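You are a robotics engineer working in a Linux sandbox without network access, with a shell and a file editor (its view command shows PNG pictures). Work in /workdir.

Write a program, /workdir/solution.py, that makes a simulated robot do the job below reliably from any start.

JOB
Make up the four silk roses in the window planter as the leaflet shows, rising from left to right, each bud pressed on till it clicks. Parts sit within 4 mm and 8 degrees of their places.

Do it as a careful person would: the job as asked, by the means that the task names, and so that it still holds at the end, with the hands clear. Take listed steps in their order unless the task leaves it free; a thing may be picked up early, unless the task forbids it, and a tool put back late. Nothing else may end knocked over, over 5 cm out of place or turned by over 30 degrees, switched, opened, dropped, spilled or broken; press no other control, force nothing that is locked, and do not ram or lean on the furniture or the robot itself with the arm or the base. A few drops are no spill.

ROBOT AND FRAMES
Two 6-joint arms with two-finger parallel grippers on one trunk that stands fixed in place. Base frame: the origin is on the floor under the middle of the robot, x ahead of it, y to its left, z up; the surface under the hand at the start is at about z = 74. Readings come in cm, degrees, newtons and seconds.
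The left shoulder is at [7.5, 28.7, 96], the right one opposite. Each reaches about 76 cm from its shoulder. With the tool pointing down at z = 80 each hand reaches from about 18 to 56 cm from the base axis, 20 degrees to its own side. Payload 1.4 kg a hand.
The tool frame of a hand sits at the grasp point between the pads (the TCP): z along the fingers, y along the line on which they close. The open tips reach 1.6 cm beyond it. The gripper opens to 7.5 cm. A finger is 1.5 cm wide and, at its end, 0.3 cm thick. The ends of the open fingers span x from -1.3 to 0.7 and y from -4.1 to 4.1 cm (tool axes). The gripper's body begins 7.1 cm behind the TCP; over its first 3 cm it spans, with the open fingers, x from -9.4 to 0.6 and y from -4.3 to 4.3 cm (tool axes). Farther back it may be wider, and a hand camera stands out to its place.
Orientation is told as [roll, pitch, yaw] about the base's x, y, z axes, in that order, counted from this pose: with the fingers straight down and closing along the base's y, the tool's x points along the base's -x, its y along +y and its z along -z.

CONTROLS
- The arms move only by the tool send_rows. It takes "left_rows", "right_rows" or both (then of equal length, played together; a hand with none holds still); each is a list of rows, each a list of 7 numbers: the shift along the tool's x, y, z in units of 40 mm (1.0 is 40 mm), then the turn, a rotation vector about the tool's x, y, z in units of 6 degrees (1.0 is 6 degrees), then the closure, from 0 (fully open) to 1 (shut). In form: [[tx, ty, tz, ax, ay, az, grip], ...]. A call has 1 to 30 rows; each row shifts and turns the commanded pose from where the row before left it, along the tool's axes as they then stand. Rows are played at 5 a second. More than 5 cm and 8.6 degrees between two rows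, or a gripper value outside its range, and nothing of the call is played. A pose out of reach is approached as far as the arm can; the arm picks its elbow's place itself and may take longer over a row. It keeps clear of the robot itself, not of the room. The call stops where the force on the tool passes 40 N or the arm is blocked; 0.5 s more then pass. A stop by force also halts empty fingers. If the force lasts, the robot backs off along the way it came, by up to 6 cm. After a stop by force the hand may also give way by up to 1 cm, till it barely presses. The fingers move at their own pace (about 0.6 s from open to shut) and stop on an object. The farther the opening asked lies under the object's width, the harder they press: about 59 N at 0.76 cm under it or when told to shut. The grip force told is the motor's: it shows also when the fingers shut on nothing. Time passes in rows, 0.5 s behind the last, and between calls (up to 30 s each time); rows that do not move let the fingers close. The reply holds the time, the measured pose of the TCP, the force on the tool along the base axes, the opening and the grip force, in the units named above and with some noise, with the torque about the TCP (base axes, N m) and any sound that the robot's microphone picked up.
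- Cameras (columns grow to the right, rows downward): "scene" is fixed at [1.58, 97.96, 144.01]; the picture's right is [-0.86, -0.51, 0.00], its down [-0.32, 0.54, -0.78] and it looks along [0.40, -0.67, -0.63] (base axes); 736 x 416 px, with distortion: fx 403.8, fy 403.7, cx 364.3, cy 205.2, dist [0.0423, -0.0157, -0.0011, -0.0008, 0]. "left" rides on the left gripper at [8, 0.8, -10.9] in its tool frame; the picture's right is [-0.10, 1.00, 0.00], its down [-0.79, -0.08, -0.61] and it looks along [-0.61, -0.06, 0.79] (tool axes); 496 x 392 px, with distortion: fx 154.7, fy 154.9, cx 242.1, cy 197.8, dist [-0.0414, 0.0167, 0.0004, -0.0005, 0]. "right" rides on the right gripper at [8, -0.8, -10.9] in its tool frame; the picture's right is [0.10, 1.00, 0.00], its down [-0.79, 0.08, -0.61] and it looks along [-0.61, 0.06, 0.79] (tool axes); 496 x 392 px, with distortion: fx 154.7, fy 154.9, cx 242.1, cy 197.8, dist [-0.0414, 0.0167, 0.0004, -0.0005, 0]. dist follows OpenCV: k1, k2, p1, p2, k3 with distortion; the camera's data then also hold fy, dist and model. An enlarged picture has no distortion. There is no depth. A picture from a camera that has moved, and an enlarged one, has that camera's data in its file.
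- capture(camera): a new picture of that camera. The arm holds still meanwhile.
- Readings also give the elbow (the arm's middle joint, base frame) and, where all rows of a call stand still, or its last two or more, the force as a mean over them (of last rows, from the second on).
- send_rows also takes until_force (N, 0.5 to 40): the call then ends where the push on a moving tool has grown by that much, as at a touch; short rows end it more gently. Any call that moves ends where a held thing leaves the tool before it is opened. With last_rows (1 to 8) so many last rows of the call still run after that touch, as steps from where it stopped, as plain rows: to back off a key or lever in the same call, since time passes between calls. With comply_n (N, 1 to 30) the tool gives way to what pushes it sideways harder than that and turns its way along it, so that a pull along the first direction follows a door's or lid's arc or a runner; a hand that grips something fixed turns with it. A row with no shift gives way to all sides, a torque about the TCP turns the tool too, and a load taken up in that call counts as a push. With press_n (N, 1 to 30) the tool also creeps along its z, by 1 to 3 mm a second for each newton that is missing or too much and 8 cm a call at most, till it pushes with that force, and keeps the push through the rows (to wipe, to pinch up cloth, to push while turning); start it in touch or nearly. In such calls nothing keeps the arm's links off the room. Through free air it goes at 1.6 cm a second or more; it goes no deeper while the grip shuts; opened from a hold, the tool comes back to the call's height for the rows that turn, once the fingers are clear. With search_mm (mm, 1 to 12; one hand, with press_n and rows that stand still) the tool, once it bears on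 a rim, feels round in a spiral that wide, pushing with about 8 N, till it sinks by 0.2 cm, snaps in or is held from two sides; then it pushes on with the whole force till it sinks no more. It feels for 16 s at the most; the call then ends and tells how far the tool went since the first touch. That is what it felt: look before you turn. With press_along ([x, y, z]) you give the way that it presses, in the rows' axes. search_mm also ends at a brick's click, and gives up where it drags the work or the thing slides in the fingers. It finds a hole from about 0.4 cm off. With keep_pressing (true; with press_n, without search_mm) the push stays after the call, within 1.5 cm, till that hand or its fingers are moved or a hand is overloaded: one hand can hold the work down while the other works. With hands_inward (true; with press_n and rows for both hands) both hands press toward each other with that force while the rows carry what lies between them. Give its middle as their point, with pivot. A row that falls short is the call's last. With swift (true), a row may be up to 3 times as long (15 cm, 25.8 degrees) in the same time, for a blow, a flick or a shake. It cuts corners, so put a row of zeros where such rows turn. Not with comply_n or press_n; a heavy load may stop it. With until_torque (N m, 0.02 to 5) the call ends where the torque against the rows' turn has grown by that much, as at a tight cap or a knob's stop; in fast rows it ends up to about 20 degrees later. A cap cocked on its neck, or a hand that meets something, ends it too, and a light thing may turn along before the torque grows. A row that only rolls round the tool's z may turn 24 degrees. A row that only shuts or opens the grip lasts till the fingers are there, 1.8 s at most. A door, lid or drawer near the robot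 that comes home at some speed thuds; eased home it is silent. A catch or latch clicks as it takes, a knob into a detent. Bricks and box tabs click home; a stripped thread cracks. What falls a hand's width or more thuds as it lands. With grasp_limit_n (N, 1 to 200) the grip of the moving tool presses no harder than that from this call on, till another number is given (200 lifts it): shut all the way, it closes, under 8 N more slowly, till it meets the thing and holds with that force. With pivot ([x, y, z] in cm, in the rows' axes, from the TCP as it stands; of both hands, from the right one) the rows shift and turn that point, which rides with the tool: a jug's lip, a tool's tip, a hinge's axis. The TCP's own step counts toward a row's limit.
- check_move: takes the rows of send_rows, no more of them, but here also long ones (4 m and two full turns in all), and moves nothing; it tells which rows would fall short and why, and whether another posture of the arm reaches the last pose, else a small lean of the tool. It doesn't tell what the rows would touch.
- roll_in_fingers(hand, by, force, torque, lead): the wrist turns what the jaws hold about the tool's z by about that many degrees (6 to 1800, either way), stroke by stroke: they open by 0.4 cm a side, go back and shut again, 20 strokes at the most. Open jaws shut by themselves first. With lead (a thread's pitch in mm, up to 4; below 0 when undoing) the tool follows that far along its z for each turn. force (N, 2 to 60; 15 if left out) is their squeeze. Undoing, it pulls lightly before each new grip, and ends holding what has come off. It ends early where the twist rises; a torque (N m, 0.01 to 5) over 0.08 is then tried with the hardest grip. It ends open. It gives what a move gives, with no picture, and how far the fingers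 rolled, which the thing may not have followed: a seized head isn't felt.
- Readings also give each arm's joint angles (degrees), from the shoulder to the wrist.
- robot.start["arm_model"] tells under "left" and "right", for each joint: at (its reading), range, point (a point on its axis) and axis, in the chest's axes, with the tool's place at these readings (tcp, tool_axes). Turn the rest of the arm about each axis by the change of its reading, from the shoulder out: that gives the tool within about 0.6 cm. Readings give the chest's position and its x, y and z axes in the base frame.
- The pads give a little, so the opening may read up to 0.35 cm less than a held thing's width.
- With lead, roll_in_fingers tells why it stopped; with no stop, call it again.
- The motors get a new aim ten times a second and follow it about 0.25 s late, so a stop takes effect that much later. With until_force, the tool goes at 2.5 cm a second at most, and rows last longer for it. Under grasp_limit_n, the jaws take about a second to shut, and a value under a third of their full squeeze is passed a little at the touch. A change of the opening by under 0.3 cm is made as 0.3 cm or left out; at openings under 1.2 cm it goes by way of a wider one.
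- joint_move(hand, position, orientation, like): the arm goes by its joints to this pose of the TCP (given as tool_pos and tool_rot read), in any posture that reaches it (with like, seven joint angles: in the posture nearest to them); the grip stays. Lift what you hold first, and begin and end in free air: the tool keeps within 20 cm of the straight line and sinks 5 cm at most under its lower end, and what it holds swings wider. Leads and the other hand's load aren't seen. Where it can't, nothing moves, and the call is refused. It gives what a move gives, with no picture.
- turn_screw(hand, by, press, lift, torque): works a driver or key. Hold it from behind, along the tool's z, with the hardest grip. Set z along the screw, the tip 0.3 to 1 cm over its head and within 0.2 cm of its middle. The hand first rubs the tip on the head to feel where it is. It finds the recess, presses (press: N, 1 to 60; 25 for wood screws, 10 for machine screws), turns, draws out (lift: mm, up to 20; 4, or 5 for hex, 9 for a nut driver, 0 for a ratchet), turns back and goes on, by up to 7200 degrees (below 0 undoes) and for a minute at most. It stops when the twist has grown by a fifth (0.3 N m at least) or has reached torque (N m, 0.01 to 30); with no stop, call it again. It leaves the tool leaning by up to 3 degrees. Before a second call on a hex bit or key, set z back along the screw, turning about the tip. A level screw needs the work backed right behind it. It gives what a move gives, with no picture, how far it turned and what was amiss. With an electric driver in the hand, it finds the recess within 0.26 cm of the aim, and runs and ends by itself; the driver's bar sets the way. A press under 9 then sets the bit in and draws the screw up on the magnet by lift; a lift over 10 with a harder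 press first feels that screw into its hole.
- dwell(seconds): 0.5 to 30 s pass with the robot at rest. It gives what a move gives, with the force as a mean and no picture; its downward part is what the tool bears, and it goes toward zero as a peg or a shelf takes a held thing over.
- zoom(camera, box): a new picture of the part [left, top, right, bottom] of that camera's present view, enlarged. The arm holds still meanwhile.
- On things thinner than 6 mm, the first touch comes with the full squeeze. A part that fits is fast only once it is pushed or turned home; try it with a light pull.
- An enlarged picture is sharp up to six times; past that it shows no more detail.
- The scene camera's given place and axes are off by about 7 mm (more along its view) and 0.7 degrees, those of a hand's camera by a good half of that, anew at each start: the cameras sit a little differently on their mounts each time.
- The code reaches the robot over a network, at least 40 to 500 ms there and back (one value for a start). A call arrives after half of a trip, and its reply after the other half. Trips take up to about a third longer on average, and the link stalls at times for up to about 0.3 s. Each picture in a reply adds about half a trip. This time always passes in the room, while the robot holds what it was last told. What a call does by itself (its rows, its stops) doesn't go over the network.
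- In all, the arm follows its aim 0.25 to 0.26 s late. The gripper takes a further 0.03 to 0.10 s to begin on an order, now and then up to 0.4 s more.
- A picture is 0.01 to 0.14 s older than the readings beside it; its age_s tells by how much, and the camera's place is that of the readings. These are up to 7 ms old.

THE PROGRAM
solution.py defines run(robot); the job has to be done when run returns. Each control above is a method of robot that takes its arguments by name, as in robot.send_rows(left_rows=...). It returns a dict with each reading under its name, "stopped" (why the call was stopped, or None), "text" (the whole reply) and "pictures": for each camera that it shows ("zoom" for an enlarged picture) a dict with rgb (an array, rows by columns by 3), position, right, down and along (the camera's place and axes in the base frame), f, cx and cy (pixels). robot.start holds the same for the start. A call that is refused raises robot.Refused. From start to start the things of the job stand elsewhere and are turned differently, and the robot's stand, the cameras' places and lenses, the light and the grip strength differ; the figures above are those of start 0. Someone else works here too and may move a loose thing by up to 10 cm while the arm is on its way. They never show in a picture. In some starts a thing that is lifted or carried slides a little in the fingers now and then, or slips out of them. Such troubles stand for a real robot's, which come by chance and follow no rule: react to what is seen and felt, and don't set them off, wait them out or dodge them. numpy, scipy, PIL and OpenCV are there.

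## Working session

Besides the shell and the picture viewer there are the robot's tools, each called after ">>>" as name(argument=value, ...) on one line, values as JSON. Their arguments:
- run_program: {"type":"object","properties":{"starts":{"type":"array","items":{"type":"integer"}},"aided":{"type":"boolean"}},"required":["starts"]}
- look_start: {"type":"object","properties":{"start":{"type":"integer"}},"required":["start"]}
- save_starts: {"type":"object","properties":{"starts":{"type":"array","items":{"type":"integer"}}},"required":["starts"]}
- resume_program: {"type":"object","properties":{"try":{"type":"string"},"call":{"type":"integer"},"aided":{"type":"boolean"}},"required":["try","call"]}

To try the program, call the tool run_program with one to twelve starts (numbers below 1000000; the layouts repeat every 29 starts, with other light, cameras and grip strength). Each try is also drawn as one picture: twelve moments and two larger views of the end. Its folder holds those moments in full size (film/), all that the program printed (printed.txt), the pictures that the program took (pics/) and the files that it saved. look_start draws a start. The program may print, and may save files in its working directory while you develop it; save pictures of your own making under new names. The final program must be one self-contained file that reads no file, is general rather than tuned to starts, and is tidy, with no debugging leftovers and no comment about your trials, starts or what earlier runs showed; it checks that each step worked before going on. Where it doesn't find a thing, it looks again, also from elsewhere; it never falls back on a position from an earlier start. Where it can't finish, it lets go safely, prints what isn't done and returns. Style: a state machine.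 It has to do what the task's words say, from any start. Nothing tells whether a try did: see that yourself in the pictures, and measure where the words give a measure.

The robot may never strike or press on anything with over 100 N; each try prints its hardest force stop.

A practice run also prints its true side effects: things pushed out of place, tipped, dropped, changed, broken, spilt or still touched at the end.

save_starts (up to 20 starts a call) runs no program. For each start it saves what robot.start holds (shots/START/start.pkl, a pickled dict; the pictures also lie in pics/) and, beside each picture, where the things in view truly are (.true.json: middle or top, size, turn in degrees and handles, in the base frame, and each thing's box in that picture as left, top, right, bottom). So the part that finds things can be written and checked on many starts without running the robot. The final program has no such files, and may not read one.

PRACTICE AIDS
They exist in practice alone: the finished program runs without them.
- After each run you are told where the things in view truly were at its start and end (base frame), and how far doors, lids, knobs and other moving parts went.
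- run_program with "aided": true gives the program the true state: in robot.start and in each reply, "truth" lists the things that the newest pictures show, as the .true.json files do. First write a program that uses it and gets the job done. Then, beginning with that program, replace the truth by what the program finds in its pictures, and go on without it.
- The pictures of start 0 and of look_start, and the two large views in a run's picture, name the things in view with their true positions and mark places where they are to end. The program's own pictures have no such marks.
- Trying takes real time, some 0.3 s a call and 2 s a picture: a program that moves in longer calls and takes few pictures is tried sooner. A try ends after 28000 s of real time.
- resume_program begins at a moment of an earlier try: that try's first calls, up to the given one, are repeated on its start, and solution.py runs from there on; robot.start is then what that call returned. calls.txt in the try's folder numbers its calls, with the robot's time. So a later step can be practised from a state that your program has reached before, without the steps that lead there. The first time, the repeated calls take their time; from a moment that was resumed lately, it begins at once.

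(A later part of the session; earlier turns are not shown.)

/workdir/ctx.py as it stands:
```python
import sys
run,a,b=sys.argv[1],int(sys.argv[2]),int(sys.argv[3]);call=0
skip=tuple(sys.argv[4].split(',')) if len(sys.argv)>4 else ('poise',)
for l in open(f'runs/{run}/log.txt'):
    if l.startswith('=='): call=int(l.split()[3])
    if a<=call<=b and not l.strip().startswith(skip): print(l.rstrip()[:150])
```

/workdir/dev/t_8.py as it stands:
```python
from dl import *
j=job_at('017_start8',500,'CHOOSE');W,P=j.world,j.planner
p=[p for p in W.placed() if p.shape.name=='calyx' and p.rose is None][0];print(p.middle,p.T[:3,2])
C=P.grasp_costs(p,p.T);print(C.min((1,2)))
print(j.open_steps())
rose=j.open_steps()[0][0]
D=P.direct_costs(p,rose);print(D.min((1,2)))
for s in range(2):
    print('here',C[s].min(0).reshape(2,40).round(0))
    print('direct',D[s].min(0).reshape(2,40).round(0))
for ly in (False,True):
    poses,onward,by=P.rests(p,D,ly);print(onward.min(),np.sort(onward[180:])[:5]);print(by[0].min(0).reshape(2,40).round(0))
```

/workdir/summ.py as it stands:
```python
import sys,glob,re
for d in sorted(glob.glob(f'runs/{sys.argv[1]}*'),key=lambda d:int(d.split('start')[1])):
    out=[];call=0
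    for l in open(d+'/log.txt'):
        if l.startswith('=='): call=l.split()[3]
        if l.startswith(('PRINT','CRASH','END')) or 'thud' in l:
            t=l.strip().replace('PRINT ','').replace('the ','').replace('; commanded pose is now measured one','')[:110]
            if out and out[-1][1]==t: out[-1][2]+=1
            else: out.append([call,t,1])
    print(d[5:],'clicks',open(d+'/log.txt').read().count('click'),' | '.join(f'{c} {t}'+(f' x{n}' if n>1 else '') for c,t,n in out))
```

>>> run_program(starts=[8,22,39,44,45,47,48,49,50,30,33,35])

```text
start 8: the program ran to its end; ended at 1773 s after 838 calls; force stops 0; side effects: none; picture: runs/021_start8/film.png
truly, at the start (base frame, cm): window planter middle [41.0, 25.0, 76.5], turned -90.0 degrees; short rose stem middle [48.3, 53.6, 81.4], turned -98.0 degrees; leaf sprig middle [50.5, 71.5, 76.0], turned -13.0 degrees; rose calyx middle [23.1, 49.0, 74.8], turned -78.0 degrees; yellow petal ring middle [58.3, 3.2, 75.2], turned 52.0 degrees; middle rose stem middle [49.6, 62.5, 82.4], turned -98.0 degrees; leaf sprig middle [38.8, 60.2, 76.0], turned -5.0 degrees; rose calyx middle [20.9, 37.9, 76.0], turned -73.0 degrees; pink petal ring middle [43.1, 0.9, 75.2], turned -110.0 degrees; tall rose stem middle [47.7, 49.1, 83.4], turned -98.0 degrees; leaf sprig middle [33.6, 39.3, 76.0], turned -2.0 degrees; rose calyx middle [33.7, 16.9, 74.8], turned 82.0 degrees; red petal ring middle [32.1, -26.9, 75.2], turned -132.0 degrees; tallest rose stem middle [49.0, 58.0, 84.4], turned -98.0 degrees; leaf sprig middle [56.4, 52.1, 76.0], turned 9.0 degrees; rose calyx middle [49.9, 28.3, 74.8], turned -135.0 degrees
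truly, at the end (base frame, cm): window planter middle [41.0, 25.0, 76.5], turned -90.0 degrees; short rose stem middle [41.0, 37.0, 82.0], turned -151.0 degrees; leaf sprig middle [41.0, 20.9, 87.2], turned -41.0 degrees; rose calyx middle [40.9, 21.1, 90.0], turned 132.0 degrees; yellow petal ring middle [41.1, 37.0, 88.0], turned 64.0 degrees; middle rose stem middle [41.1, 29.0, 83.0], turned -69.0 degrees; leaf sprig middle [41.0, 37.0, 83.2], turned -40.0 degrees; rose calyx middle [40.8, 13.1, 92.0], turned 156.0 degrees; pink petal ring middle [41.1, 29.0, 90.0], turned -150.0 degrees; tall rose stem middle [41.0, 21.0, 84.0], turned -177.0 degrees; leaf sprig middle [41.0, 13.0, 89.2], turned -41.0 degrees; rose calyx middle [41.1, 29.2, 88.0], turned 83.0 degrees; red petal ring middle [41.1, 21.0, 92.0], turned -111.0 degrees; tallest rose stem middle [41.0, 13.0, 85.0], turned -142.0 degrees; leaf sprig middle [41.1, 29.0, 85.2], turned -40.0 degrees; rose calyx middle [41.0, 37.1, 86.0], turned 131.0 degrees

start 22: the program ran to its end; ended at 1801 s after 865 calls; force stops 0; side effects: none; picture: runs/021_start22/film.png
truly, at the start (base frame, cm): window planter middle [50.3, 13.9, 76.5], turned -88.0 degrees; short rose stem middle [53.7, 40.4, 81.4], turned -118.0 degrees; leaf sprig middle [38.6, 61.9, 76.0], turned -57.0 degrees; rose calyx middle [59.1, 3.1, 74.8], turned 126.0 degrees; yellow petal ring middle [65.8, -21.6, 75.2], turned 157.0 degrees; middle rose stem middle [57.9, 48.3, 82.4], turned -118.0 degrees; leaf sprig middle [31.0, 48.7, 76.0], turned 147.0 degrees; rose calyx middle [31.6, 20.3, 76.0], turned 126.0 degrees; pink petal ring middle [55.4, -25.5, 75.2], turned -64.0 degrees; tall rose stem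 middle [51.6, 36.4, 83.4], turned -118.0 degrees; leaf sprig middle [49.9, 63.3, 76.0], turned 2.0 degrees; rose calyx middle [58.1, 21.2, 74.8], turned -177.0 degrees; red petal ring middle [53.7, -13.8, 75.2], turned -179.0 degrees; tallest rose stem middle [55.8, 44.3, 84.4], turned -118.0 degrees; leaf sprig middle [31.5, 36.0, 76.0], turned 91.0 degrees; rose calyx middle [58.8, 14.3, 74.8], turned 0.0 degrees
truly, at the end (base frame, cm): window planter middle [50.3, 13.9, 76.5], turned -88.0 degrees; short rose stem middle [50.0, 25.9, 82.0], turned -106.0 degrees; leaf sprig middle [50.0, 25.8, 83.2], turned -36.0 degrees; rose calyx middle [50.4, 10.0, 90.0], turned 109.0 degrees; yellow petal ring middle [50.1, 25.9, 88.0], turned 148.0 degrees; middle rose stem middle [50.2, 17.9, 83.0], turned -122.0 degrees; leaf sprig middle [50.5, 9.8, 87.2], turned 140.0 degrees; rose calyx middle [50.1, 26.0, 86.0], turned 59.0 degrees; pink petal ring middle [50.3, 17.9, 90.0], turned -58.0 degrees; tall rose stem middle [50.5, 9.9, 84.0], turned -149.0 degrees; leaf sprig middle [50.2, 17.9, 85.2], turned -39.0 degrees; rose calyx middle [50.5, 2.0, 92.0], turned 122.0 degrees; red petal ring middle [50.5, 9.9, 92.0], turned -130.0 degrees; tallest rose stem middle [50.6, 1.9, 85.0], turned -162.0 degrees; leaf sprig middle [50.6, 1.9, 89.2], turned -39.0 degrees; rose calyx middle [50.4, 17.8, 88.0], turned -46.0 degrees

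start 39: the program ran to its end; ended at 1909 s after 899 calls; force stops 0; side effects: none; picture: runs/021_start39/film.png
truly, at the start (base frame, cm): window planter middle [54.4, 11.2, 76.5], turned -81.0 degrees; short rose stem middle [52.7, 36.8, 81.4], turned -75.0 degrees; leaf sprig middle [34.8, 29.0, 76.0], turned 108.0 degrees; rose calyx middle [31.3, 18.7, 74.8], turned -42.0 degrees; yellow petal ring middle [58.5, -11.4, 75.2], turned -33.0 degrees; middle rose stem middle [50.3, 45.5, 82.4], turned -75.0 degrees; leaf sprig middle [64.4, 43.4, 76.0], turned 119.0 degrees; rose calyx middle [34.9, 34.8, 74.8], turned -176.0 degrees; pink petal ring middle [30.6, -12.3, 75.2], turned 64.0 degrees; tall rose stem middle [53.8, 32.5, 83.4], turned -75.0 degrees; leaf sprig middle [39.4, 40.5, 77.2], turned 2.0 degrees; rose calyx middle [33.3, -22.2, 74.8], turned -101.0 degrees; red petal ring middle [52.2, -20.3, 75.2], turned -82.0 degrees; tallest rose stem middle [51.5, 41.1, 84.4], turned -75.0 degrees; leaf sprig middle [51.0, 57.4, 76.0], turned -44.0 degrees; rose calyx middle [43.4, 22.4, 74.8], turned -54.0 degrees
truly, at the end (base frame, cm): window planter middle [54.4, 11.2, 76.5], turned -81.0 degrees; short rose stem middle [52.7, 23.1, 82.0], turned -111.0 degrees; leaf sprig middle [53.9, 15.1, 85.2], turned 147.0 degrees; rose calyx middle [56.6, -0.6, 92.0], turned -56.0 degrees; yellow petal ring middle [52.7, 23.1, 88.0], turned -12.0 degrees; middle rose stem middle [53.9, 15.1, 83.0], turned -122.0 degrees; leaf sprig middle [56.4, -0.5, 89.2], turned 146.0 degrees; rose calyx middle [55.0, 7.4, 90.0], turned 93.0 degrees; pink petal ring middle [53.9, 15.1, 90.0], turned 121.0 degrees; tall rose stem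 middle [55.0, 7.2, 84.0], turned -99.0 degrees; leaf sprig middle [55.0, 7.2, 87.2], turned -33.0 degrees; rose calyx middle [54.1, 15.1, 88.0], turned -15.0 degrees; red petal ring middle [55.0, 7.2, 92.0], turned -90.0 degrees; tallest rose stem middle [56.3, -0.6, 85.0], turned -112.0 degrees; leaf sprig middle [52.7, 23.1, 83.2], turned -33.0 degrees; rose calyx middle [52.6, 23.0, 86.0], turned -112.0 degrees

start 44: the program ran to its end; ended at 2118 s after 921 calls; force stops 0; side effects: none; picture: runs/021_start44/film.png
truly, at the start (base frame, cm): window planter middle [46.8, 19.5, 76.5], turned -95.0 degrees; short rose stem middle [53.6, 46.4, 81.4], turned -74.0 degrees; leaf sprig middle [50.8, 64.5, 76.0], turned 121.0 degrees; rose calyx middle [35.2, 35.9, 74.8], turned -2.0 degrees; yellow petal ring middle [57.8, 15.7, 75.2], turned 76.0 degrees; middle rose stem middle [51.0, 55.0, 82.4], turned -74.0 degrees; leaf sprig middle [38.3, 67.2, 75.0], turned 122.0 degrees; rose calyx middle [37.4, 25.0, 74.8], turned -123.0 degrees; pink petal ring middle [50.5, -31.4, 75.2], turned -142.0 degrees; tall rose stem middle [54.8, 42.1, 83.4], turned -74.0 degrees; leaf sprig middle [29.9, 51.8, 76.0], turned 149.0 degrees; rose calyx middle [27.0, 29.0, 74.8], turned 80.0 degrees; red petal ring middle [49.3, -18.0, 75.2], turned 159.0 degrees; tallest rose stem middle [52.3, 50.7, 84.4], turned -74.0 degrees; leaf sprig middle [31.6, 61.9, 76.0], turned -7.0 degrees; rose calyx middle [25.7, 34.9, 74.8], turned -28.0 degrees
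truly, at the end (base frame, cm): window planter middle [46.8, 19.5, 76.5], turned -95.0 degrees; short rose stem middle [47.7, 31.5, 82.0], turned -74.0 degrees; leaf sprig middle [46.4, 15.5, 87.2], turned 135.0 degrees; rose calyx middle [47.1, 23.3, 88.0], turned -93.0 degrees; yellow petal ring middle [47.8, 31.5, 88.0], turned -175.0 degrees; middle rose stem middle [47.1, 23.5, 83.0], turned -144.0 degrees; leaf sprig middle [45.8, 7.6, 89.2], turned 135.0 degrees; rose calyx middle [47.8, 31.3, 86.0], turned -76.0 degrees; pink petal ring middle [47.1, 23.5, 90.0], turned -66.0 degrees; tall rose stem middle [46.4, 15.5, 84.0], turned -94.0 degrees; leaf sprig middle [47.1, 23.5, 85.2], turned 132.0 degrees; rose calyx middle [45.8, 7.7, 92.0], turned 77.0 degrees; red petal ring middle [46.5, 15.5, 92.0], turned -138.0 degrees; tallest rose stem middle [45.8, 7.5, 85.0], turned -148.0 degrees; leaf sprig middle [47.7, 31.5, 83.2], turned -44.0 degrees; rose calyx middle [46.6, 15.5, 90.0], turned 8.0 degrees

start 45: the program ran to its end; ended at 1572 s after 627 calls; force stops 0; side effects: none; picture: runs/021_start45/film.png
truly, at the start (base frame, cm): window planter middle [41.1, 20.2, 76.5], turned -92.0 degrees; short rose stem middle [52.5, 44.7, 81.4], turned -89.0 degrees; leaf sprig middle [36.8, 69.1, 76.0], turned 131.0 degrees; rose calyx middle [25.8, 52.9, 74.8], turned 170.0 degrees; yellow petal ring middle [51.8, -7.6, 75.2], turned 70.0 degrees; middle rose stem middle [52.3, 53.7, 82.4], turned -89.0 degrees; leaf sprig middle [54.0, 66.7, 76.0], turned 2.0 degrees; rose calyx middle [57.4, 26.3, 74.8], turned -86.0 degrees; pink petal ring middle [54.8, 3.3, 75.2], turned -161.0 degrees; tall rose stem middle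 [52.6, 40.2, 83.4], turned -89.0 degrees; leaf sprig middle [60.4, 51.9, 76.0], turned 170.0 degrees; rose calyx middle [25.8, 24.2, 74.8], turned 12.0 degrees; red petal ring middle [23.9, -0.8, 75.2], turned 91.0 degrees; tallest rose stem middle [52.4, 49.2, 84.4], turned -89.0 degrees; leaf sprig middle [35.8, 51.0, 77.2], turned -82.0 degrees; purple petal ring middle [55.6, -23.0, 75.2], turned -106.0 degrees
truly, at the end (base frame, cm): window planter middle [41.1, 20.2, 76.5], turned -92.0 degrees; short rose stem middle [41.5, 32.2, 82.0], turned -51.0 degrees; leaf sprig middle [41.6, 32.2, 83.2], turned 139.0 degrees; rose calyx middle [40.8, 16.2, 90.0], turned 179.0 degrees; yellow petal ring middle [51.8, -7.6, 75.2], turned 70.0 degrees; middle rose stem middle [41.2, 24.2, 83.0], turned -159.0 degrees; leaf sprig middle [40.7, 8.2, 89.2], turned -42.0 degrees; rose calyx middle [61.7, 28.7, 74.8], turned 118.0 degrees; pink petal ring middle [54.8, 3.3, 75.2], turned -161.0 degrees; tall rose stem middle [41.0, 16.2, 84.0], turned -99.0 degrees; leaf sprig middle [41.0, 16.2, 87.2], turned 138.0 degrees; rose calyx middle [41.6, 32.4, 86.0], turned 93.0 degrees; red petal ring middle [23.9, -0.8, 75.2], turned 91.0 degrees; tallest rose stem middle [40.7, 8.2, 85.0], turned -144.0 degrees; leaf sprig middle [41.3, 24.2, 85.2], turned 137.0 degrees; rose calyx middle [41.1, 24.2, 88.0], turned 166.0 degrees

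start 47: the program ran to its end; ended at 1755 s after 762 calls; force stops 0; side effects: none; picture: runs/021_start47/film.png
truly, at the start (base frame, cm): window planter middle [48.1, 18.2, 76.5], turned -93.0 degrees; short rose stem middle [47.3, 45.7, 81.4], turned -84.0 degrees; leaf sprig middle [22.9, 57.0, 76.0], turned -69.0 degrees; rose calyx middle [39.3, 55.9, 74.8], turned 96.0 degrees; yellow petal ring middle [53.4, -12.2, 75.2], turned 7.0 degrees; middle rose stem middle [46.3, 54.7, 82.4], turned -84.0 degrees; leaf sprig middle [38.4, 38.5, 76.0], turned 159.0 degrees; rose calyx middle [21.7, 48.5, 74.8], turned 42.0 degrees; pink petal ring middle [29.9, -39.0, 75.2], turned 72.0 degrees; tall rose stem middle [47.8, 41.3, 83.4], turned -84.0 degrees; leaf sprig middle [36.6, 15.3, 76.0], turned -74.0 degrees; rose calyx middle [18.7, 21.1, 74.8], turned -155.0 degrees; red petal ring middle [45.0, -20.3, 75.2], turned 25.0 degrees; tallest rose stem middle [46.8, 50.2, 84.4], turned -84.0 degrees; leaf sprig middle [29.2, 36.5, 77.2], turned -118.0 degrees; rose calyx middle [35.3, -27.4, 74.8], turned -23.0 degrees
truly, at the end (base frame, cm): window planter middle [48.1, 18.2, 76.5], turned -93.0 degrees; short rose stem middle [48.8, 30.2, 82.0], turned -133.0 degrees; leaf sprig middle [48.9, 30.2, 83.2], turned 135.0 degrees; rose calyx middle [48.8, 30.3, 86.0], turned 104.0 degrees; yellow petal ring middle [48.8, 30.2, 88.0], turned 88.0 degrees; leaf sprig middle [47.9, 14.2, 87.2], turned 136.0 degrees; rose calyx middle [48.5, 22.3, 88.0], turned 56.0 degrees; pink petal ring middle [48.4, 22.2, 90.0], turned -101.0 degrees; tall rose stem middle [47.9, 14.2, 84.0], turned -120.0 degrees; leaf sprig middle [48.4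, 22.2, 85.2], turned -44.0 degrees; rose calyx middle [47.6, 6.3, 92.0], turned 32.0 degrees; red petal ring middle [47.9, 14.3, 92.0], turned 29.0 degrees; tallest rose stem middle [47.4, 6.2, 85.0], turned -132.0 degrees; leaf sprig middle [47.4, 6.2, 89.2], turned 136.0 degrees; rose calyx middle [48.1, 14.2, 90.0], turned -12.0 degrees; purple petal ring middle [47.4, 6.2, 94.0], turned -77.0 degrees

start 48: the program ran to its end; ended at 1694 s after 736 calls; force stops 0; side effects: none; picture: runs/021_start48/film.png
truly, at the start (base frame, cm): window planter middle [45.9, 19.1, 76.5], turned -90.0 degrees; short rose stem middle [51.8, 45.2, 81.4], turned -95.0 degrees; leaf sprig middle [42.6, 46.8, 75.2], turned 141.0 degrees; rose calyx middle [59.5, 39.2, 74.8], turned -25.0 degrees; yellow petal ring middle [45.3, -26.6, 75.2], turned -6.0 degrees; middle rose stem middle [52.5, 54.2, 82.4], turned -95.0 degrees; leaf sprig middle [29.3, 38.1, 76.0], turned -46.0 degrees; rose calyx middle [53.8, 33.7, 74.8], turned -25.0 degrees; pink petal ring middle [36.2, -32.2, 75.2], turned -43.0 degrees; tall rose stem middle [51.4, 40.7, 83.4], turned -95.0 degrees; leaf sprig middle [38.3, 57.7, 77.2], turned -91.0 degrees; rose calyx middle [23.9, 25.4, 74.8], turned -163.0 degrees; red petal ring middle [51.4, -2.6, 75.2], turned 1.0 degrees; tallest rose stem middle [52.1, 49.7, 84.4], turned -95.0 degrees; leaf sprig middle [27.8, 51.0, 76.0], turned -4.0 degrees; rose calyx middle [55.1, 15.3, 74.8], turned 59.0 degrees
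truly, at the end (base frame, cm): window planter middle [45.9, 19.1, 76.5], turned -90.0 degrees; short rose stem middle [45.9, 31.1, 82.0], turned -66.0 degrees; leaf sprig middle [46.0, 7.1, 89.2], turned 143.0 degrees; rose calyx middle [46.1, 31.0, 86.0], turned -24.0 degrees; yellow petal ring middle [45.9, 31.1, 88.0], turned 111.0 degrees; leaf sprig middle [46.0, 15.1, 87.2], turned -40.0 degrees; rose calyx middle [46.1, 23.0, 88.0], turned -12.0 degrees; pink petal ring middle [45.9, 23.1, 90.0], turned -49.0 degrees; tall rose stem middle [46.0, 15.1, 84.0], turned -127.0 degrees; leaf sprig middle [45.9, 31.1, 83.2], turned 139.0 degrees; rose calyx middle [46.2, 7.3, 92.0], turned 40.0 degrees; red petal ring middle [46.0, 15.1, 92.0], turned 13.0 degrees; tallest rose stem middle [46.0, 7.1, 85.0], turned -148.0 degrees; leaf sprig middle [45.9, 23.1, 85.2], turned -40.0 degrees; rose calyx middle [45.9, 15.2, 90.0], turned 132.0 degrees; purple petal ring middle [46.0, 7.2, 94.0], turned -22.0 degrees

start 49: the program ran to its end; ended at 1976 s after 826 calls; force stops 0; side effects: none; picture: runs/021_start49/film.png
truly, at the start (base frame, cm): window planter middle [40.2, 28.5, 76.5], turned -90.0 degrees; short rose stem middle [43.7, 58.1, 81.4], turned -90.0 degrees; leaf sprig middle [45.1, 76.9, 76.0], turned 47.0 degrees; rose calyx middle [22.0, 47.2, 74.8], turned -49.0 degrees; yellow petal ring middle [55.4, 10.6, 75.2], turned -51.0 degrees; middle rose stem middle [43.7, 67.1, 82.4], turned -90.0 degrees; leaf sprig middle [52.9, 49.2, 76.0], turned 17.0 degrees; rose calyx middle [19.9, 40.0, 74.8], turned -141.0 degrees; pink petal ring middle [47.1, 1.9, 75.2], turned -82.0 degrees; tall rose stem middle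 [43.7, 53.6, 83.4], turned -90.0 degrees; leaf sprig middle [26.5, 71.5, 76.0], turned 16.0 degrees; rose calyx middle [32.2, 24.6, 74.8], turned 94.0 degrees; red petal ring middle [21.4, -16.1, 75.2], turned 95.0 degrees; tallest rose stem middle [43.7, 62.6, 84.4], turned -90.0 degrees; leaf sprig middle [38.7, 54.5, 75.2], turned -23.0 degrees; rose calyx middle [28.5, 39.0, 76.0], turned -93.0 degrees
truly, at the end (base frame, cm): window planter middle [40.2, 28.5, 76.5], turned -90.0 degrees; leaf sprig middle [40.2, 24.5, 87.2], turned -41.0 degrees; rose calyx middle [40.4, 32.5, 88.0], turned 0.0 degrees; yellow petal ring middle [40.3, 40.5, 88.0], turned 12.0 degrees; middle rose stem middle [40.3, 32.5, 83.0], turned -61.0 degrees; leaf sprig middle [40.3, 32.5, 85.2], turned -40.0 degrees; rose calyx middle [40.3, 16.3, 92.0], turned -73.0 degrees; pink petal ring middle [40.2, 32.5, 90.0], turned -21.0 degrees; tall rose stem middle [40.2, 24.5, 84.0], turned -99.0 degrees; leaf sprig middle [40.3, 40.5, 83.2], turned -40.0 degrees; rose calyx middle [40.2, 24.7, 90.0], turned 96.0 degrees; red petal ring middle [40.2, 24.5, 92.0], turned -161.0 degrees; leaf sprig middle [40.2, 16.4, 89.2], turned -42.0 degrees; rose calyx middle [40.2, 40.4, 86.0], turned -152.0 degrees; purple petal ring middle [40.3, 16.5, 94.0], turned -10.0 degrees; yellow rose bud middle [40.3, 40.5, 89.2], turned -104.0 degrees

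start 50: the program ran to its end; ended at 2084 s after 903 calls; force stops 0; side effects: none; picture: runs/021_start50/film.png
truly, at the start (base frame, cm): window planter middle [47.5, 6.4, 76.5], turned -92.0 degrees; short rose stem middle [57.0, 31.8, 81.4], turned -79.0 degrees; leaf sprig middle [30.5, 50.3, 76.0], turned 132.0 degrees; rose calyx middle [24.0, 8.3, 74.8], turned -112.0 degrees; yellow petal ring middle [58.0, 7.6, 75.2], turned 143.0 degrees; middle rose stem middle [55.4, 40.7, 82.4], turned -79.0 degrees; leaf sprig middle [45.4, 45.7, 75.0], turned 14.0 degrees; rose calyx middle [40.9, -14.9, 74.8], turned 13.0 degrees; pink petal ring middle [26.2, -28.4, 75.2], turned -155.0 degrees; tall rose stem middle [57.9, 27.4, 83.4], turned -79.0 degrees; leaf sprig middle [27.2, 32.4, 76.0], turned 53.0 degrees; rose calyx middle [58.8, 15.2, 74.8], turned 82.0 degrees; red petal ring middle [55.6, -23.5, 75.2], turned -4.0 degrees; tallest rose stem middle [56.2, 36.2, 84.4], turned -79.0 degrees; leaf sprig middle [52.1, 56.1, 76.0], turned -66.0 degrees; rose calyx middle [37.1, 14.5, 74.8], turned -100.0 degrees
truly, at the end (base frame, cm): window planter middle [47.5, 6.4, 76.5], turned -92.0 degrees; short rose stem middle [47.9, 18.4, 82.0], turned -139.0 degrees; leaf sprig middle [47.7, 10.4, 85.2], turned 137.0 degrees; rose calyx middle [47.2, 2.4, 90.0], turned -175.0 degrees; yellow petal ring middle [47.9, 18.5, 88.0], turned -169.0 degrees; middle rose stem middle [47.6, 10.4, 83.0], turned -115.0 degrees; leaf sprig middle [47.0, -5.6, 89.2], turned 138.0 degrees; rose calyx middle [48.0, 18.6, 86.0], turned 69.0 degrees; pink petal ring middle [47.6, 10.4, 90.0], turned -130.0 degrees; tall rose stem middle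 [47.3, 2.5, 84.0], turned -115.0 degrees; leaf sprig middle [47.3, 2.4, 87.2], turned -42.0 degrees; rose calyx middle [47.6, 10.5, 88.0], turned 105.0 degrees; red petal ring middle [47.3, 2.4, 92.0], turned 30.0 degrees; tallest rose stem middle [47.0, -5.6, 85.0], turned -139.0 degrees; leaf sprig middle [48.0, 18.4, 83.2], turned -42.0 degrees; rose calyx middle [47.0, -5.7, 92.0], turned -110.0 degrees

start 30: the program ran to its end; ended at 1802 s after 814 calls; force stops 0; side effects: none; picture: runs/021_start30/film.png
truly, at the start (base frame, cm): window planter middle [46.0, 23.8, 76.5], turned -94.0 degrees; short rose stem middle [56.1, 50.5, 81.4], turned -86.0 degrees; leaf sprig middle [24.9, 53.3, 76.0], turned 43.0 degrees; rose calyx middle [25.2, 5.1, 74.8], turned -77.0 degrees; yellow petal ring middle [58.1, -3.9, 75.2], turned 25.0 degrees; middle rose stem middle [55.4, 59.4, 82.4], turned -86.0 degrees; leaf sprig middle [51.2, 48.2, 75.0], turned 8.0 degrees; rose calyx middle [36.9, 13.2, 74.8], turned -92.0 degrees; pink petal ring middle [48.4, -19.0, 75.2], turned -126.0 degrees; tall rose stem middle [56.5, 46.0, 83.4], turned -86.0 degrees; leaf sprig middle [36.5, 71.1, 76.0], turned -90.0 degrees; rose calyx middle [46.3, 2.7, 74.8], turned -68.0 degrees; red petal ring middle [61.5, 17.3, 75.2], turned 165.0 degrees; tallest rose stem middle [55.8, 54.9, 84.4], turned -86.0 degrees; leaf sprig middle [55.7, 34.5, 76.0], turned 178.0 degrees; rose calyx middle [34.6, 46.4, 74.8], turned -49.0 degrees
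truly, at the end (base frame, cm): window planter middle [46.0, 23.7, 76.5], turned -94.0 degrees; short rose stem middle [46.9, 35.7, 82.0], turned -130.0 degrees; leaf sprig middle [46.3, 27.7, 85.2], turned -45.0 degrees; rose calyx middle [45.8, 19.9, 90.0], turned 55.0 degrees; yellow petal ring middle [47.0, 35.7, 88.0], turned 67.0 degrees; middle rose stem middle [46.4, 27.7, 83.0], turned -130.0 degrees; leaf sprig middle [45.1, 11.7, 89.2], turned 136.0 degrees; rose calyx middle [46.5, 27.6, 88.0], turned -41.0 degrees; pink petal ring middle [46.4, 27.7, 90.0], turned -37.0 degrees; tall rose stem middle [45.7, 19.7, 84.0], turned -131.0 degrees; leaf sprig middle [46.9, 35.6, 83.2], turned 134.0 degrees; rose calyx middle [47.0, 35.5, 86.0], turned -53.0 degrees; red petal ring middle [45.7, 19.7, 92.0], turned -150.0 degrees; tallest rose stem middle [45.1, 11.8, 85.0], turned -131.0 degrees; leaf sprig middle [45.7, 19.7, 87.2], turned 135.0 degrees; rose calyx middle [45.3, 11.6, 92.0], turned -32.0 degrees

start 33: the program ran to its end; ended at 1822 s after 813 calls; force stops 0; side effects: none; picture: runs/021_start33/film.png
truly, at the start (base frame, cm): window planter middle [52.6, 20.3, 76.5], turned 89.0 degrees; short rose stem middle [46.1, 53.0, 81.4], turned -92.0 degrees; leaf sprig middle [25.9, 57.6, 76.0], turned 147.0 degrees; rose calyx middle [23.9, 3.7, 74.8], turned 118.0 degrees; yellow petal ring middle [59.1, -7.6, 75.2], turned 43.0 degrees; leaf sprig middle [59.3, 58.8, 76.0], turned 178.0 degrees; rose calyx middle [23.3, 45.8, 74.8], turned 165.0 degrees; pink petal ring middle [42.6, -21.8, 75.2], turned -29.0 degrees; tall rose stem middle [45.9, 48.5, 83.4], turned -92.0 degrees; leaf sprig middle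 [43.6, 23.8, 76.0], turned -23.0 degrees; rose calyx middle [24.2, 19.2, 74.8], turned 155.0 degrees; red petal ring middle [55.2, -22.1, 75.2], turned -57.0 degrees; tallest rose stem middle [46.3, 57.5, 84.4], turned -92.0 degrees; leaf sprig middle [39.0, 67.3, 76.0], turned -11.0 degrees; rose calyx middle [35.6, 24.2, 76.0], turned 101.0 degrees; purple petal ring middle [41.8, -8.2, 75.2], turned -122.0 degrees
truly, at the end (base frame, cm): window planter middle [52.6, 20.3, 76.5], turned 89.0 degrees; short rose stem middle [52.9, 32.3, 82.0], turned -112.0 degrees; leaf sprig middle [52.8, 24.3, 85.2], turned 136.0 degrees; rose calyx middle [52.6, 8.4, 92.0], turned 70.0 degrees; yellow petal ring middle [52.9, 32.3, 88.0], turned 82.0 degrees; leaf sprig middle [52.6, 16.3, 87.2], turned 137.0 degrees; rose calyx middle [52.9, 24.3, 88.0], turned 32.0 degrees; pink petal ring middle [52.8, 24.3, 90.0], turned -39.0 degrees; tall rose stem middle [52.6, 16.3, 84.0], turned -152.0 degrees; leaf sprig middle [52.9, 32.2, 83.2], turned -42.0 degrees; rose calyx middle [52.4, 16.2, 90.0], turned -148.0 degrees; red petal ring middle [52.6, 16.3, 92.0], turned 9.0 degrees; tallest rose stem middle [52.4, 8.3, 85.0], turned -162.0 degrees; leaf sprig middle [52.4, 8.2, 89.2], turned 138.0 degrees; rose calyx middle [52.8, 32.3, 86.0], turned 177.0 degrees; purple petal ring middle [52.5, 8.3, 94.0], turned -98.0 degrees

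start 35: the program ran to its end; ended at 1964 s after 788 calls; force stops 0; side effects: none; picture: runs/021_start35/film.png
truly, at the start (base frame, cm): window planter middle [45.9, 25.4, 76.5], turned -98.0 degrees; short rose stem middle [47.3, 52.2, 81.4], turned -82.0 degrees; leaf sprig middle [27.0, 52.8, 76.0], turned -10.0 degrees; rose calyx middle [27.0, 44.0, 74.8], turned 2.0 degrees; yellow petal ring middle [58.0, -20.3, 75.2], turned -118.0 degrees; middle rose stem middle [46.1, 61.1, 82.4], turned -82.0 degrees; leaf sprig middle [44.8, 69.5, 76.0], turned -98.0 degrees; rose calyx middle [23.4, 13.7, 74.8], turned -23.0 degrees; pink petal ring middle [47.8, -11.9, 75.2], turned 116.0 degrees; tall rose stem middle [48.0, 47.7, 83.4], turned -82.0 degrees; leaf sprig middle [59.6, 53.2, 76.0], turned 68.0 degrees; rose calyx middle [59.1, 33.8, 74.8], turned 8.0 degrees; red petal ring middle [48.7, -21.2, 75.2], turned -69.0 degrees; tallest rose stem middle [46.7, 56.6, 84.4], turned -82.0 degrees; leaf sprig middle [29.0, 68.3, 76.0], turned -93.0 degrees; rose calyx middle [55.6, 21.9, 74.8], turned -5.0 degrees
truly, at the end (base frame, cm): window planter middle [45.9, 25.4, 76.5], turned -98.0 degrees; short rose stem middle [47.6, 37.3, 82.0], turned -116.0 degrees; leaf sprig middle [46.5, 29.4, 85.2], turned -49.0 degrees; rose calyx middle [47.7, 37.4, 86.0], turned 52.0 degrees; yellow petal ring middle [47.6, 37.3, 88.0], turned -12.0 degrees; middle rose stem middle [46.5, 29.4, 83.0], turned -83.0 degrees; leaf sprig middle [45.4, 21.5, 87.2], turned 132.0 degrees; rose calyx middle [44.2, 13.4, 92.0], turned -127.0 degrees; pink petal ring middle [46.5, 29.4, 90.0], turned 177.0 degrees; tall rose stem middle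 [45.3, 21.4, 84.0], turned -109.0 degrees; leaf sprig middle [44.3, 13.5, 89.2], turned -48.0 degrees; rose calyx middle [45.5, 21.6, 90.0], turned 52.0 degrees; red petal ring middle [45.4, 21.5, 92.0], turned 20.0 degrees; tallest rose stem middle [44.2, 13.5, 85.0], turned -143.0 degrees; leaf sprig middle [47.6, 37.3, 83.2], turned 132.0 degrees; rose calyx middle [46.6, 29.2, 88.0], turned -68.0 degrees
```

```bash
cd /workdir; sed -i "s/count('click')/count('heard: snap')/" summ.py; python summ.py 021
```

```text
021_start8 clicks 4 229 pick: leaf sprig is no longer where it was | 787 thread: violet bud is caught 1.0 cm above its seat | 804 thread: violet bud is caught 0.9 cm above its seat | 836 All four roses are made up. | 836 END done 20 t 1773.20 cpu 189.17
021_start22 clicks 4 674 thread: yellow bud is caught 1.1 cm above its seat | 863 All four roses are made up. | 863 END done 20 t 1801.00 cpu 220.80
021_start30 clicks 4 195 pick: leaf sprig is no longer where it was | 319 set_down: leaf sprig has not stayed as it was set down | 677 thread: pink bud is caught 1.0 cm above its seat | 780 thread: violet bud is caught 1.1 cm above its seat | 812 All four roses are made up. | 812 END done 20 t 1802.40 cpu 174.39
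021_start33 clicks 4 202 pick: leaf sprig is no longer where it was | 392 aim: calyx doesn't show in hand | 510 pick: hand doesn't get down to pink petal ring | 580 thread: red petal ring is caught 1.7 cm above its seat | 658 thread: yellow bud is caught 1.0 cm above its seat | 715 thread: pink bud is caught 1.0 cm above its seat | 811 All four roses are made up. | 811 END done 20 t 1821.80 cpu 129.62
021_start35 clicks 4 786 All four roses are made up. | 786 END done 20 t 1963.70 cpu 168.50
021_start39 clicks 4 358 pick: calyx is no longer where it was | 438 thread: calyx is caught 3.3 cm above its seat | 493 thread: calyx is caught 3.4 cm above its seat | 512 thread: calyx is caught 3.5 cm above its seat | 663 thread: violet petal ring is caught 1.6 cm above its seat | 814 thread: red bud is caught 1.1 cm above its seat | 864 thread: violet bud is caught 1.1 cm above its seat | 897 All four roses are made up. | 897 END done 20 t 1908.70 cpu 181.99
021_start44 clicks 4 199 thread: tallest stem is caught 3.6 cm above its seat | 320 pick: hand doesn't get down to leaf sprig | 480 SOUND heard: thud | 483 check: calyx doesn't show on its seat x3 | 501 pick: calyx is no longer where it was x2 | 746 thread: yellow bud is caught 1.0 cm above its seat x2 | 884 thread: violet bud is caught 1.1 cm above its seat | 919 All four roses are made up. | 919 END done 20 t 2117.40 cpu 182.00
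021_start45 clicks 0 107 check: short stem doesn't show on its seat | 391 pick: left arm was stopped: stopped in row 6 (left hand): held thing left tool | 453 choose: no hand can take calyx x14 | 626 Not fitted: calyx, yellow petal ring, pink petal ring, red petal ring, violet petal ring, yellow bud, pink bud | 626 END done 11 t 1572.20 cpu 871.56
021_start47 clicks 4 760 All four roses are made up. | 760 END done 20 t 1754.80 cpu 165.98
021_start48 clicks 4 437 pick: yellow petal ring is no longer where it was | 734 All four roses are made up. | 734 END done 20 t 1694.30 cpu 152.40
021_start49 clicks 4 264 pick: hand doesn't get down to leaf sprig | 325 pick: leaf sprig is no longer where it was | 379 pick: fingers have missed calyx | 601 check: pink petal ring doesn't show on its seat | 659 thread: violet petal ring is caught 1.7 cm above its seat | 824 All four roses are made up. | 824 END done 20 t 1976.10 cpu 230.03
021_start50 clicks 4 228 check: leaf sprig doesn't show on its seat | 593 pick: yellow bud is no longer where it was | 755 thread: violet bud is caught 1.1 cm above its seat | 810 pick: yellow bud is no longer where it was | 901 All four roses are made up. | 901 END done 20 t 2083.60 cpu 370.86
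```

```bash
cd /workdir && cat dev/st_calyx.py; cd dev; python st_calyx.py 021 bud 2>&1 | cut -c1-200
```

```text
import sys,glob,re
for f in sorted(glob.glob(f'/workdir/runs/{sys.argv[1]}*/log.txt')):
    on=False;row=[]
    for l in open(f):
        l=l.strip()
        if l.startswith('choose'):
            if row: print(' '.join(row))
            on=sys.argv[2] in l;row=[f.split('/')[3][9:], 't'+l.split('tilt')[1].split()[0].split('.')[0]] if on else []
        elif on:
            if l.startswith('== PICK'): row.append('@'+l.split()[3])
            if l.startswith('gripped'): row.append('g'+l.split()[1])
            if l.startswith('hold'): row.append('h'+str([round(float(x)) for x in l.split('[')[1].split(']')[0].split()]).replace(' ',''))
            if l.startswith('measure'): row.append(l.split()[1][2:]+l.split()[-1][:-1])
            if l.startswith('sits'): row.append('S')
            if l.startswith('PRINT'): row.append('!'+l[6:11])
22 t0 @652 g3.04 .94#391 h[0,3,0] .95#395 h[0,-1,0] !threa .95#405 h[0,-3,0] S
22 t0 @704 g3.02 .91#422 h[-1,2,0]
22 t0 @722 g3.07 .94#429 h[-1,3,1] .96#433 h[-1,-1,0] .45#445 S
22 t0 @753 g3.07 .93#451 h[-1,3,0] .95#455 h[0,-3,0] S
22 t89 @784 g2.96 .90#472 h[0,0,1]
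22 t90 @802 g2.98 .88#479 h[0,1,0]
30 t0 @606 g3.06 .93#384 h[0,-2,0] .95#388 h[-1,0,0] .41#400 S
30 t79 @638 g3.02 .80#406 h[1,0,-1]
30 t0 @657 g3.06 .93#413 h[-1,3,0] .95#417 h[0,-1,0] !threa .96#427 h[0,-2,0] .47#440 S
30 t89 @711 g3.02 .88#446 h[0,1,0]
30 t0 @730 g2.98 .92#453 h[-1,1,0] .95#457 h[0,-2,-1] S
33 t0 @638 g2.98 .92#390 h[-1,1,0] .94#394 h[0,-1,0] !threa .94#404 h[0,-2,0] S
33 t0 @692 g3.04 .93#421 h[0,-1,0] .95#425 h[0,0,0] !threa .93#435 h[0,0,0] .46#447 S
33 t0 @746 g3.06 .93#453 h[0,1,0] .96#457 h[-1,-1,0] S
35 t0 @587 g3.00 .93#378 h[0,3,0] .95#382 h[-1,-1,0] S
35 t0 @618 g3.00 .94#399 h[1,3,0] .96#403 h[0,0,0] S
35 t89 @647 g3.03 .90#420 h[0,0,0]
35 t89 @666 g3.03 .91#427 h[0,1,0]
35 t91 @687 g2.97 .89#434 h[-1,-1,-1]
35 t91 @705 g2.97 .90#441 h[0,1,1]
35 t0 @724 g2.97 .93#448 h[-1,-1,0] .96#452 h[-1,1,0] S
39 t0 @690 g3.12 .92#415 h[3,0,-2] .94#419 h[0,1,0] S
39 t94 @724 g2.98 .90#436 h[0,0,0]
39 t89 @742 g2.99 .91#443 h[0,1,0]
39 t0 @762 g2.99 .92#450 h[-1,1,0] .96#454 h[0,-2,0] .45#466 S
39 t0 @792 g3.04 .93#472 h[0,-2,0] .96#476 h[0,0,0] !threa .96#486 h[-1,-1,1] S
44 t0 @727 g3.04 .93#428 h[-1,2,1] .94#432 h[0,-1,0] !threa .95#442 h[0,-1,0] !threa .93#452 h[0,0,0] S
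44 t0 @797 g3.04 .92#469 h[0,1,0] .96#473 h[0,-1,1] .45#485 S
44 t0 @827 g3.06 .94#491 h[0,0,0] .96#495 h[0,-1,0] S
47 t0 @616 g3.01 .93#384 h[0,3,0] .94#388 h[0,-1,0] .46#400 S
47 t0 @647 g3.02 .90#406 h[0,1,0]
47 t0 @666 g3.04 .92#413 h[0,1,0] .95#417 h[0,-1,0] .45#429 S
47 t0 @697 g3.04 .93#435 h[-1,2,0] .95#439 h[0,-2,0] .46#451 S
48 t0 @603 g3.04 .93#381 h[1,2,-1] .95#385 h[0,-1,0] S
48 t0 @633 g3.00 .93#403 h[-1,2,1] .96#407 h[0,-4,0] .44#419 S
48 t0 @669 g3.00 .93#426 h[1,3,0] .95#430 h[0,-3,0] .45#442 S
49 t0 @686 g3.04 .93#412 h[0,0,0] .95#416 h[0,-1,0] S
49 t0 @717 g3.01 .91#433 h[0,2,0]
49 t1 @735 g3.07 .93#440 h[-1,3,1] .92#444 h[-1,-2,0] .43#456 S
49 t0 @765 g2.98 .90#462 h[1,2,0] .92#466 h[-1,-3,0] S
50 t180 @574 g3.02 .93#372 h[0,0,0]
50 t86 @593 !pick:
50 t95 @612 g2.98 .93#384 h[0,2,2]
50 t92 @634 g3.02 .93#391 h[0,1,0]
50 t0 @654 g3.06 .92#398 h[-1,3,0]
50 t0 @672 g3.04 .93#405 h[0,3,0] .96#409 h[0,-3,0] .44#421 S
50 t0 @703 g3.00 .93#427 h[0,-1,0] .96#431 h[-1,0,0] S
50 t0 @735 g3.04 .92#448 h[0,2,0] .95#452 h[1,-1,-1] !threa .95#462 h[0,-1,0] S
50 t92 @789 g2.98 .92#480 h[0,1,1]
50 t92 @810 !pick:
50 t88 @831 g3.06 .90#492 h[0,0,-1]
50 t91 @849 g3.00 .89#499 h[0,1,0]
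8 t0 @573 g3.02 .94#372 h[0,-2,0] .96#376 h[-1,-1,1] S
8 t83 @603 g3.02 .90#392 h[0,0,0]
8 t90 @623 g3.00 .90#399 h[0,-2,0]
8 t0 @642 g2.98 .93#406 h[0,3,0] .93#410 h[0,0,0] S
8 t90 @673 g2.98 .91#428 h[0,1,0]
8 t92 @694 g3.00 .89#435 h[-1,2,1]
8 t92 @713 g2.96 .91#443 h[-1,-2,-1]
8 t1 @736 g3.04 .93#450 h[0,0,0] .95#454 h[-1,-1,0] .45#466 S
```

```bash
cd /workdir && python ctx.py 021_start45 391 420 poise,planter,viewpoint,left_,STOP | cut -c1-150 | head -30; grep "choose calyx" runs/021_start45/log.txt | head -6
```

```text
== CHOOSE call 391 t 746 cpu 76 done 10
choose calyx [57.08 26.49 74.83] tilt 0.00 left 2.69
== PICK call 391 t 746 cpu 76 done 10
confirm <0.94 11.3/11.5 d0.16 #244> [ 0.07  0.13 -0.12]
confirm <0.94 10.9/11.1 d0.16 #245> [ 0.06 -0.16  0.04]
confirm <0.92 10.7/11.2 d0.16 #246> [ 0.05 -0.14 -0.06]
at grasp [-0.02  0.21  0.01]
gripped 3.34 [ 0.12  0.09 -0.08]
PRINT pick: the left arm was stopped: stopped in row 6 (left hand): the held thing left the tool; the commanded pose is now the measured one
== RECOVER call 401 t 768 cpu 77 done 10
== SEARCH call 407 t 773 cpu 77 done 10
best calyx <0.59 5.4/10.4 3.8/5.8 2.6/6.2 5.8/7.2 d0.04 #249> [61.25 28.54 74.75] -0.40
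closer 1 [61.25 28.6  81.  ]
best calyx <0.84 9.5/11.6 10.8/11.5 9.0/10.8 11.2/12.3 7.1/10.1 d0.03 #250> [61.47 28.61 74.73] -0.08
found calyx [61.47 28.61 74.73] 179.51 <0.84 9.5/11.6 10.8/11.5 9.0/10.8 11.2/12.3 7.1/10.1 d0.03 #250>
choose calyx [25.26 24.27 74.91] tilt 0.00 left 1.75
choose calyx [59.23 14.39 74.86] tilt 0.00 left 2.25
choose calyx [57.08 26.49 74.83] tilt 0.00 left 2.69
choose calyx [25.68 52.9  74.7 ] tilt 0.00 left 2.97
choose calyx [61.47 28.61 74.73] tilt 179.51 left inf
choose calyx [61.37 28.67 74.9 ] tilt 178.57 left inf
```

```bash
cd /workdir && for f in runs/01[0-9]*/log.txt runs/02*/log.txt; do awk -v f=$f '/^choose/{c=$0} /^gripped/{g=$0} /^== /{n=$4} /PRINT.*(left the tool|missed)/{print f, n, c, g, substr($0,7,70)}' $f; done | cut -c1-220; echo; cat runs/01[67]*/log.txt runs/021*/log.txt | grep -c "^choose calyx"; sed -i "s/017_start8',500/021_start45',453/; s/reshape(2,40)/reshape(4,40)[:,np.r_[34:40,0:7]]/g" dev/t_8.py; cd dev; python t_8.py | grep -v Part | head -12
```

```text
runs/013_start13/log.txt 260  gripped 3.17 [ 0.03 -0.05  0.02] set_down: the left arm was stopped: stopped in row 6 (left hand): the 
runs/013_start13/log.txt 412  gripped 1.96 [ 0.16 -0.2  -0.  ] pick: the fingers have missed the calyx
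runs/013_start13/log.txt 424  gripped 2.09 [-0.   -0.02  0.03] pick: the fingers have missed the calyx
runs/013_start21/log.txt 310  gripped 3.34 [-0.06 -0.15  0.03] pick: the right arm was stopped: stopped in row 6 (right hand): the he
runs/013_start23/log.txt 318  gripped 0.00 [-0.04  0.14  0.03] pick: the fingers have missed the calyx
runs/014_start1/log.txt 844 choose red bud [30.94  9.77 75.68] tilt 88.85 left 8.23 gripped 2.97 [ 0.   -0.08  0.02] set_down: the left arm was stopped: stopped in row 7 (left hand): the 
runs/014_start6/log.txt 353 choose calyx [55.43 21.93 74.72] tilt 0.00 left 2.96 gripped 1.69 [-0.39  0.22 -0.38] pick: the fingers have missed the calyx
runs/014_start6/log.txt 445 choose calyx [58.96 33.77 74.71] tilt 0.00 left 3.15 gripped 0.00 [-0.35  0.38 -0.57] pick: the fingers have missed the calyx
runs/014_start8/log.txt 478 choose calyx [49.59  5.66 74.64] tilt 0.23 left 2.92 gripped 3.32 [0.05 0.03 0.13] pick: the left arm was stopped: stopped in row 4 (left hand): the held
runs/016_start17/log.txt 442 choose calyx [21.66 30.36 74.92] tilt 0.00 left 22.69 gripped 1.72 [ 0.36 -0.2  -0.52] pick: the fingers have missed the calyx
runs/016_start17/log.txt 475 choose calyx [21.62 29.85 74.82] tilt 0.00 left 24.55 gripped 2.07 [ 0.13 -0.64 -0.47] pick: the fingers have missed the calyx
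runs/016_start17/log.txt 522 choose calyx [21.18 28.94 74.84] tilt 0.00 left 30.96 gripped 2.07 [-0.17 -0.92 -0.37] pick: the fingers have missed the calyx
runs/016_start2/log.txt 453 choose calyx [19.43 26.9  74.87] tilt 4.29 right 8.93 gripped 2.07 [-0.3  -0.5   0.01] pick: the fingers have missed the calyx
runs/016_start22/log.txt 435 choose calyx [31.58 20.27 75.99] tilt 0.00 left 1.44 gripped 1.62 [ 0.19  0.19 -0.09] pick: the fingers have missed the calyx
runs/016_start8/log.txt 337 choose calyx [49.64 28.42 74.94] tilt 0.00 left 1.33 gripped 3.32 [0.15 0.09 0.05] carry: the left arm was stopped: stopped in row 8 (left hand): the hel
runs/017_start3/log.txt 597 choose calyx [19.53  6.85 74.77] tilt 0.00 right 10.43 gripped 3.33 [ 0.06 -0.01  0.24] carry: the right arm was stopped: stopped in row 1 (right hand): the h
runs/017_start3/log.txt 599 choose calyx [19.53  6.85 74.77] tilt 0.00 right 10.43 gripped 3.33 [ 0.06 -0.01  0.24] recover: the right arm was stopped: stopped in row 1 (right hand): the
runs/017_start36/log.txt 427 choose calyx [28.47 33.54 75.41] tilt 59.64 left 7.68 gripped 2.56 [ 0.04 -0.07  0.2 ] pick: the fingers have missed the calyx
runs/017_start8/log.txt 443 choose calyx [22.76 49.36 74.64] tilt 0.00 left 3.09 gripped 3.30 [0.11 0.14 0.02] pick: the left arm was stopped: stopped in row 10 (left hand): the hel
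runs/021_start45/log.txt 391 choose calyx [57.08 26.49 74.83] tilt 0.00 left 2.69 gripped 3.34 [ 0.12  0.09 -0.08] pick: the left arm was stopped: stopped in row 6 (left hand): the held
runs/021_start49/log.txt 379 choose calyx [28.11 39.25 75.98] tilt 0.00 left 1.16 gripped 2.02 [ 0.15  0.13 -0.22] pick: the fingers have missed the calyx

293
[61.47 28.61 74.73] [ 0.   -0.01 -1.  ]
[8.99  inf]
       [ 1.  ,  0.05,  0.  , 16.18],
       [-0.  , -0.  ,  1.  , 89.19],
       [ 0.  ,  0.  ,  0.  ,  1.  ]]), rose=2))]
[0.19 0.22]
here [[inf inf inf inf inf inf inf inf inf inf inf inf inf]
 [inf inf inf inf inf inf inf 45. inf inf inf inf inf]
 [inf 18. 18. 17. 21. inf inf 26. 22. inf inf inf inf]
 [inf 10.  9.  9. inf inf inf 15. 12. 18. 20. inf inf]]
direct [[inf inf inf inf inf inf inf inf inf inf inf inf inf]
 [inf inf inf inf inf inf inf inf inf inf inf inf inf]
```

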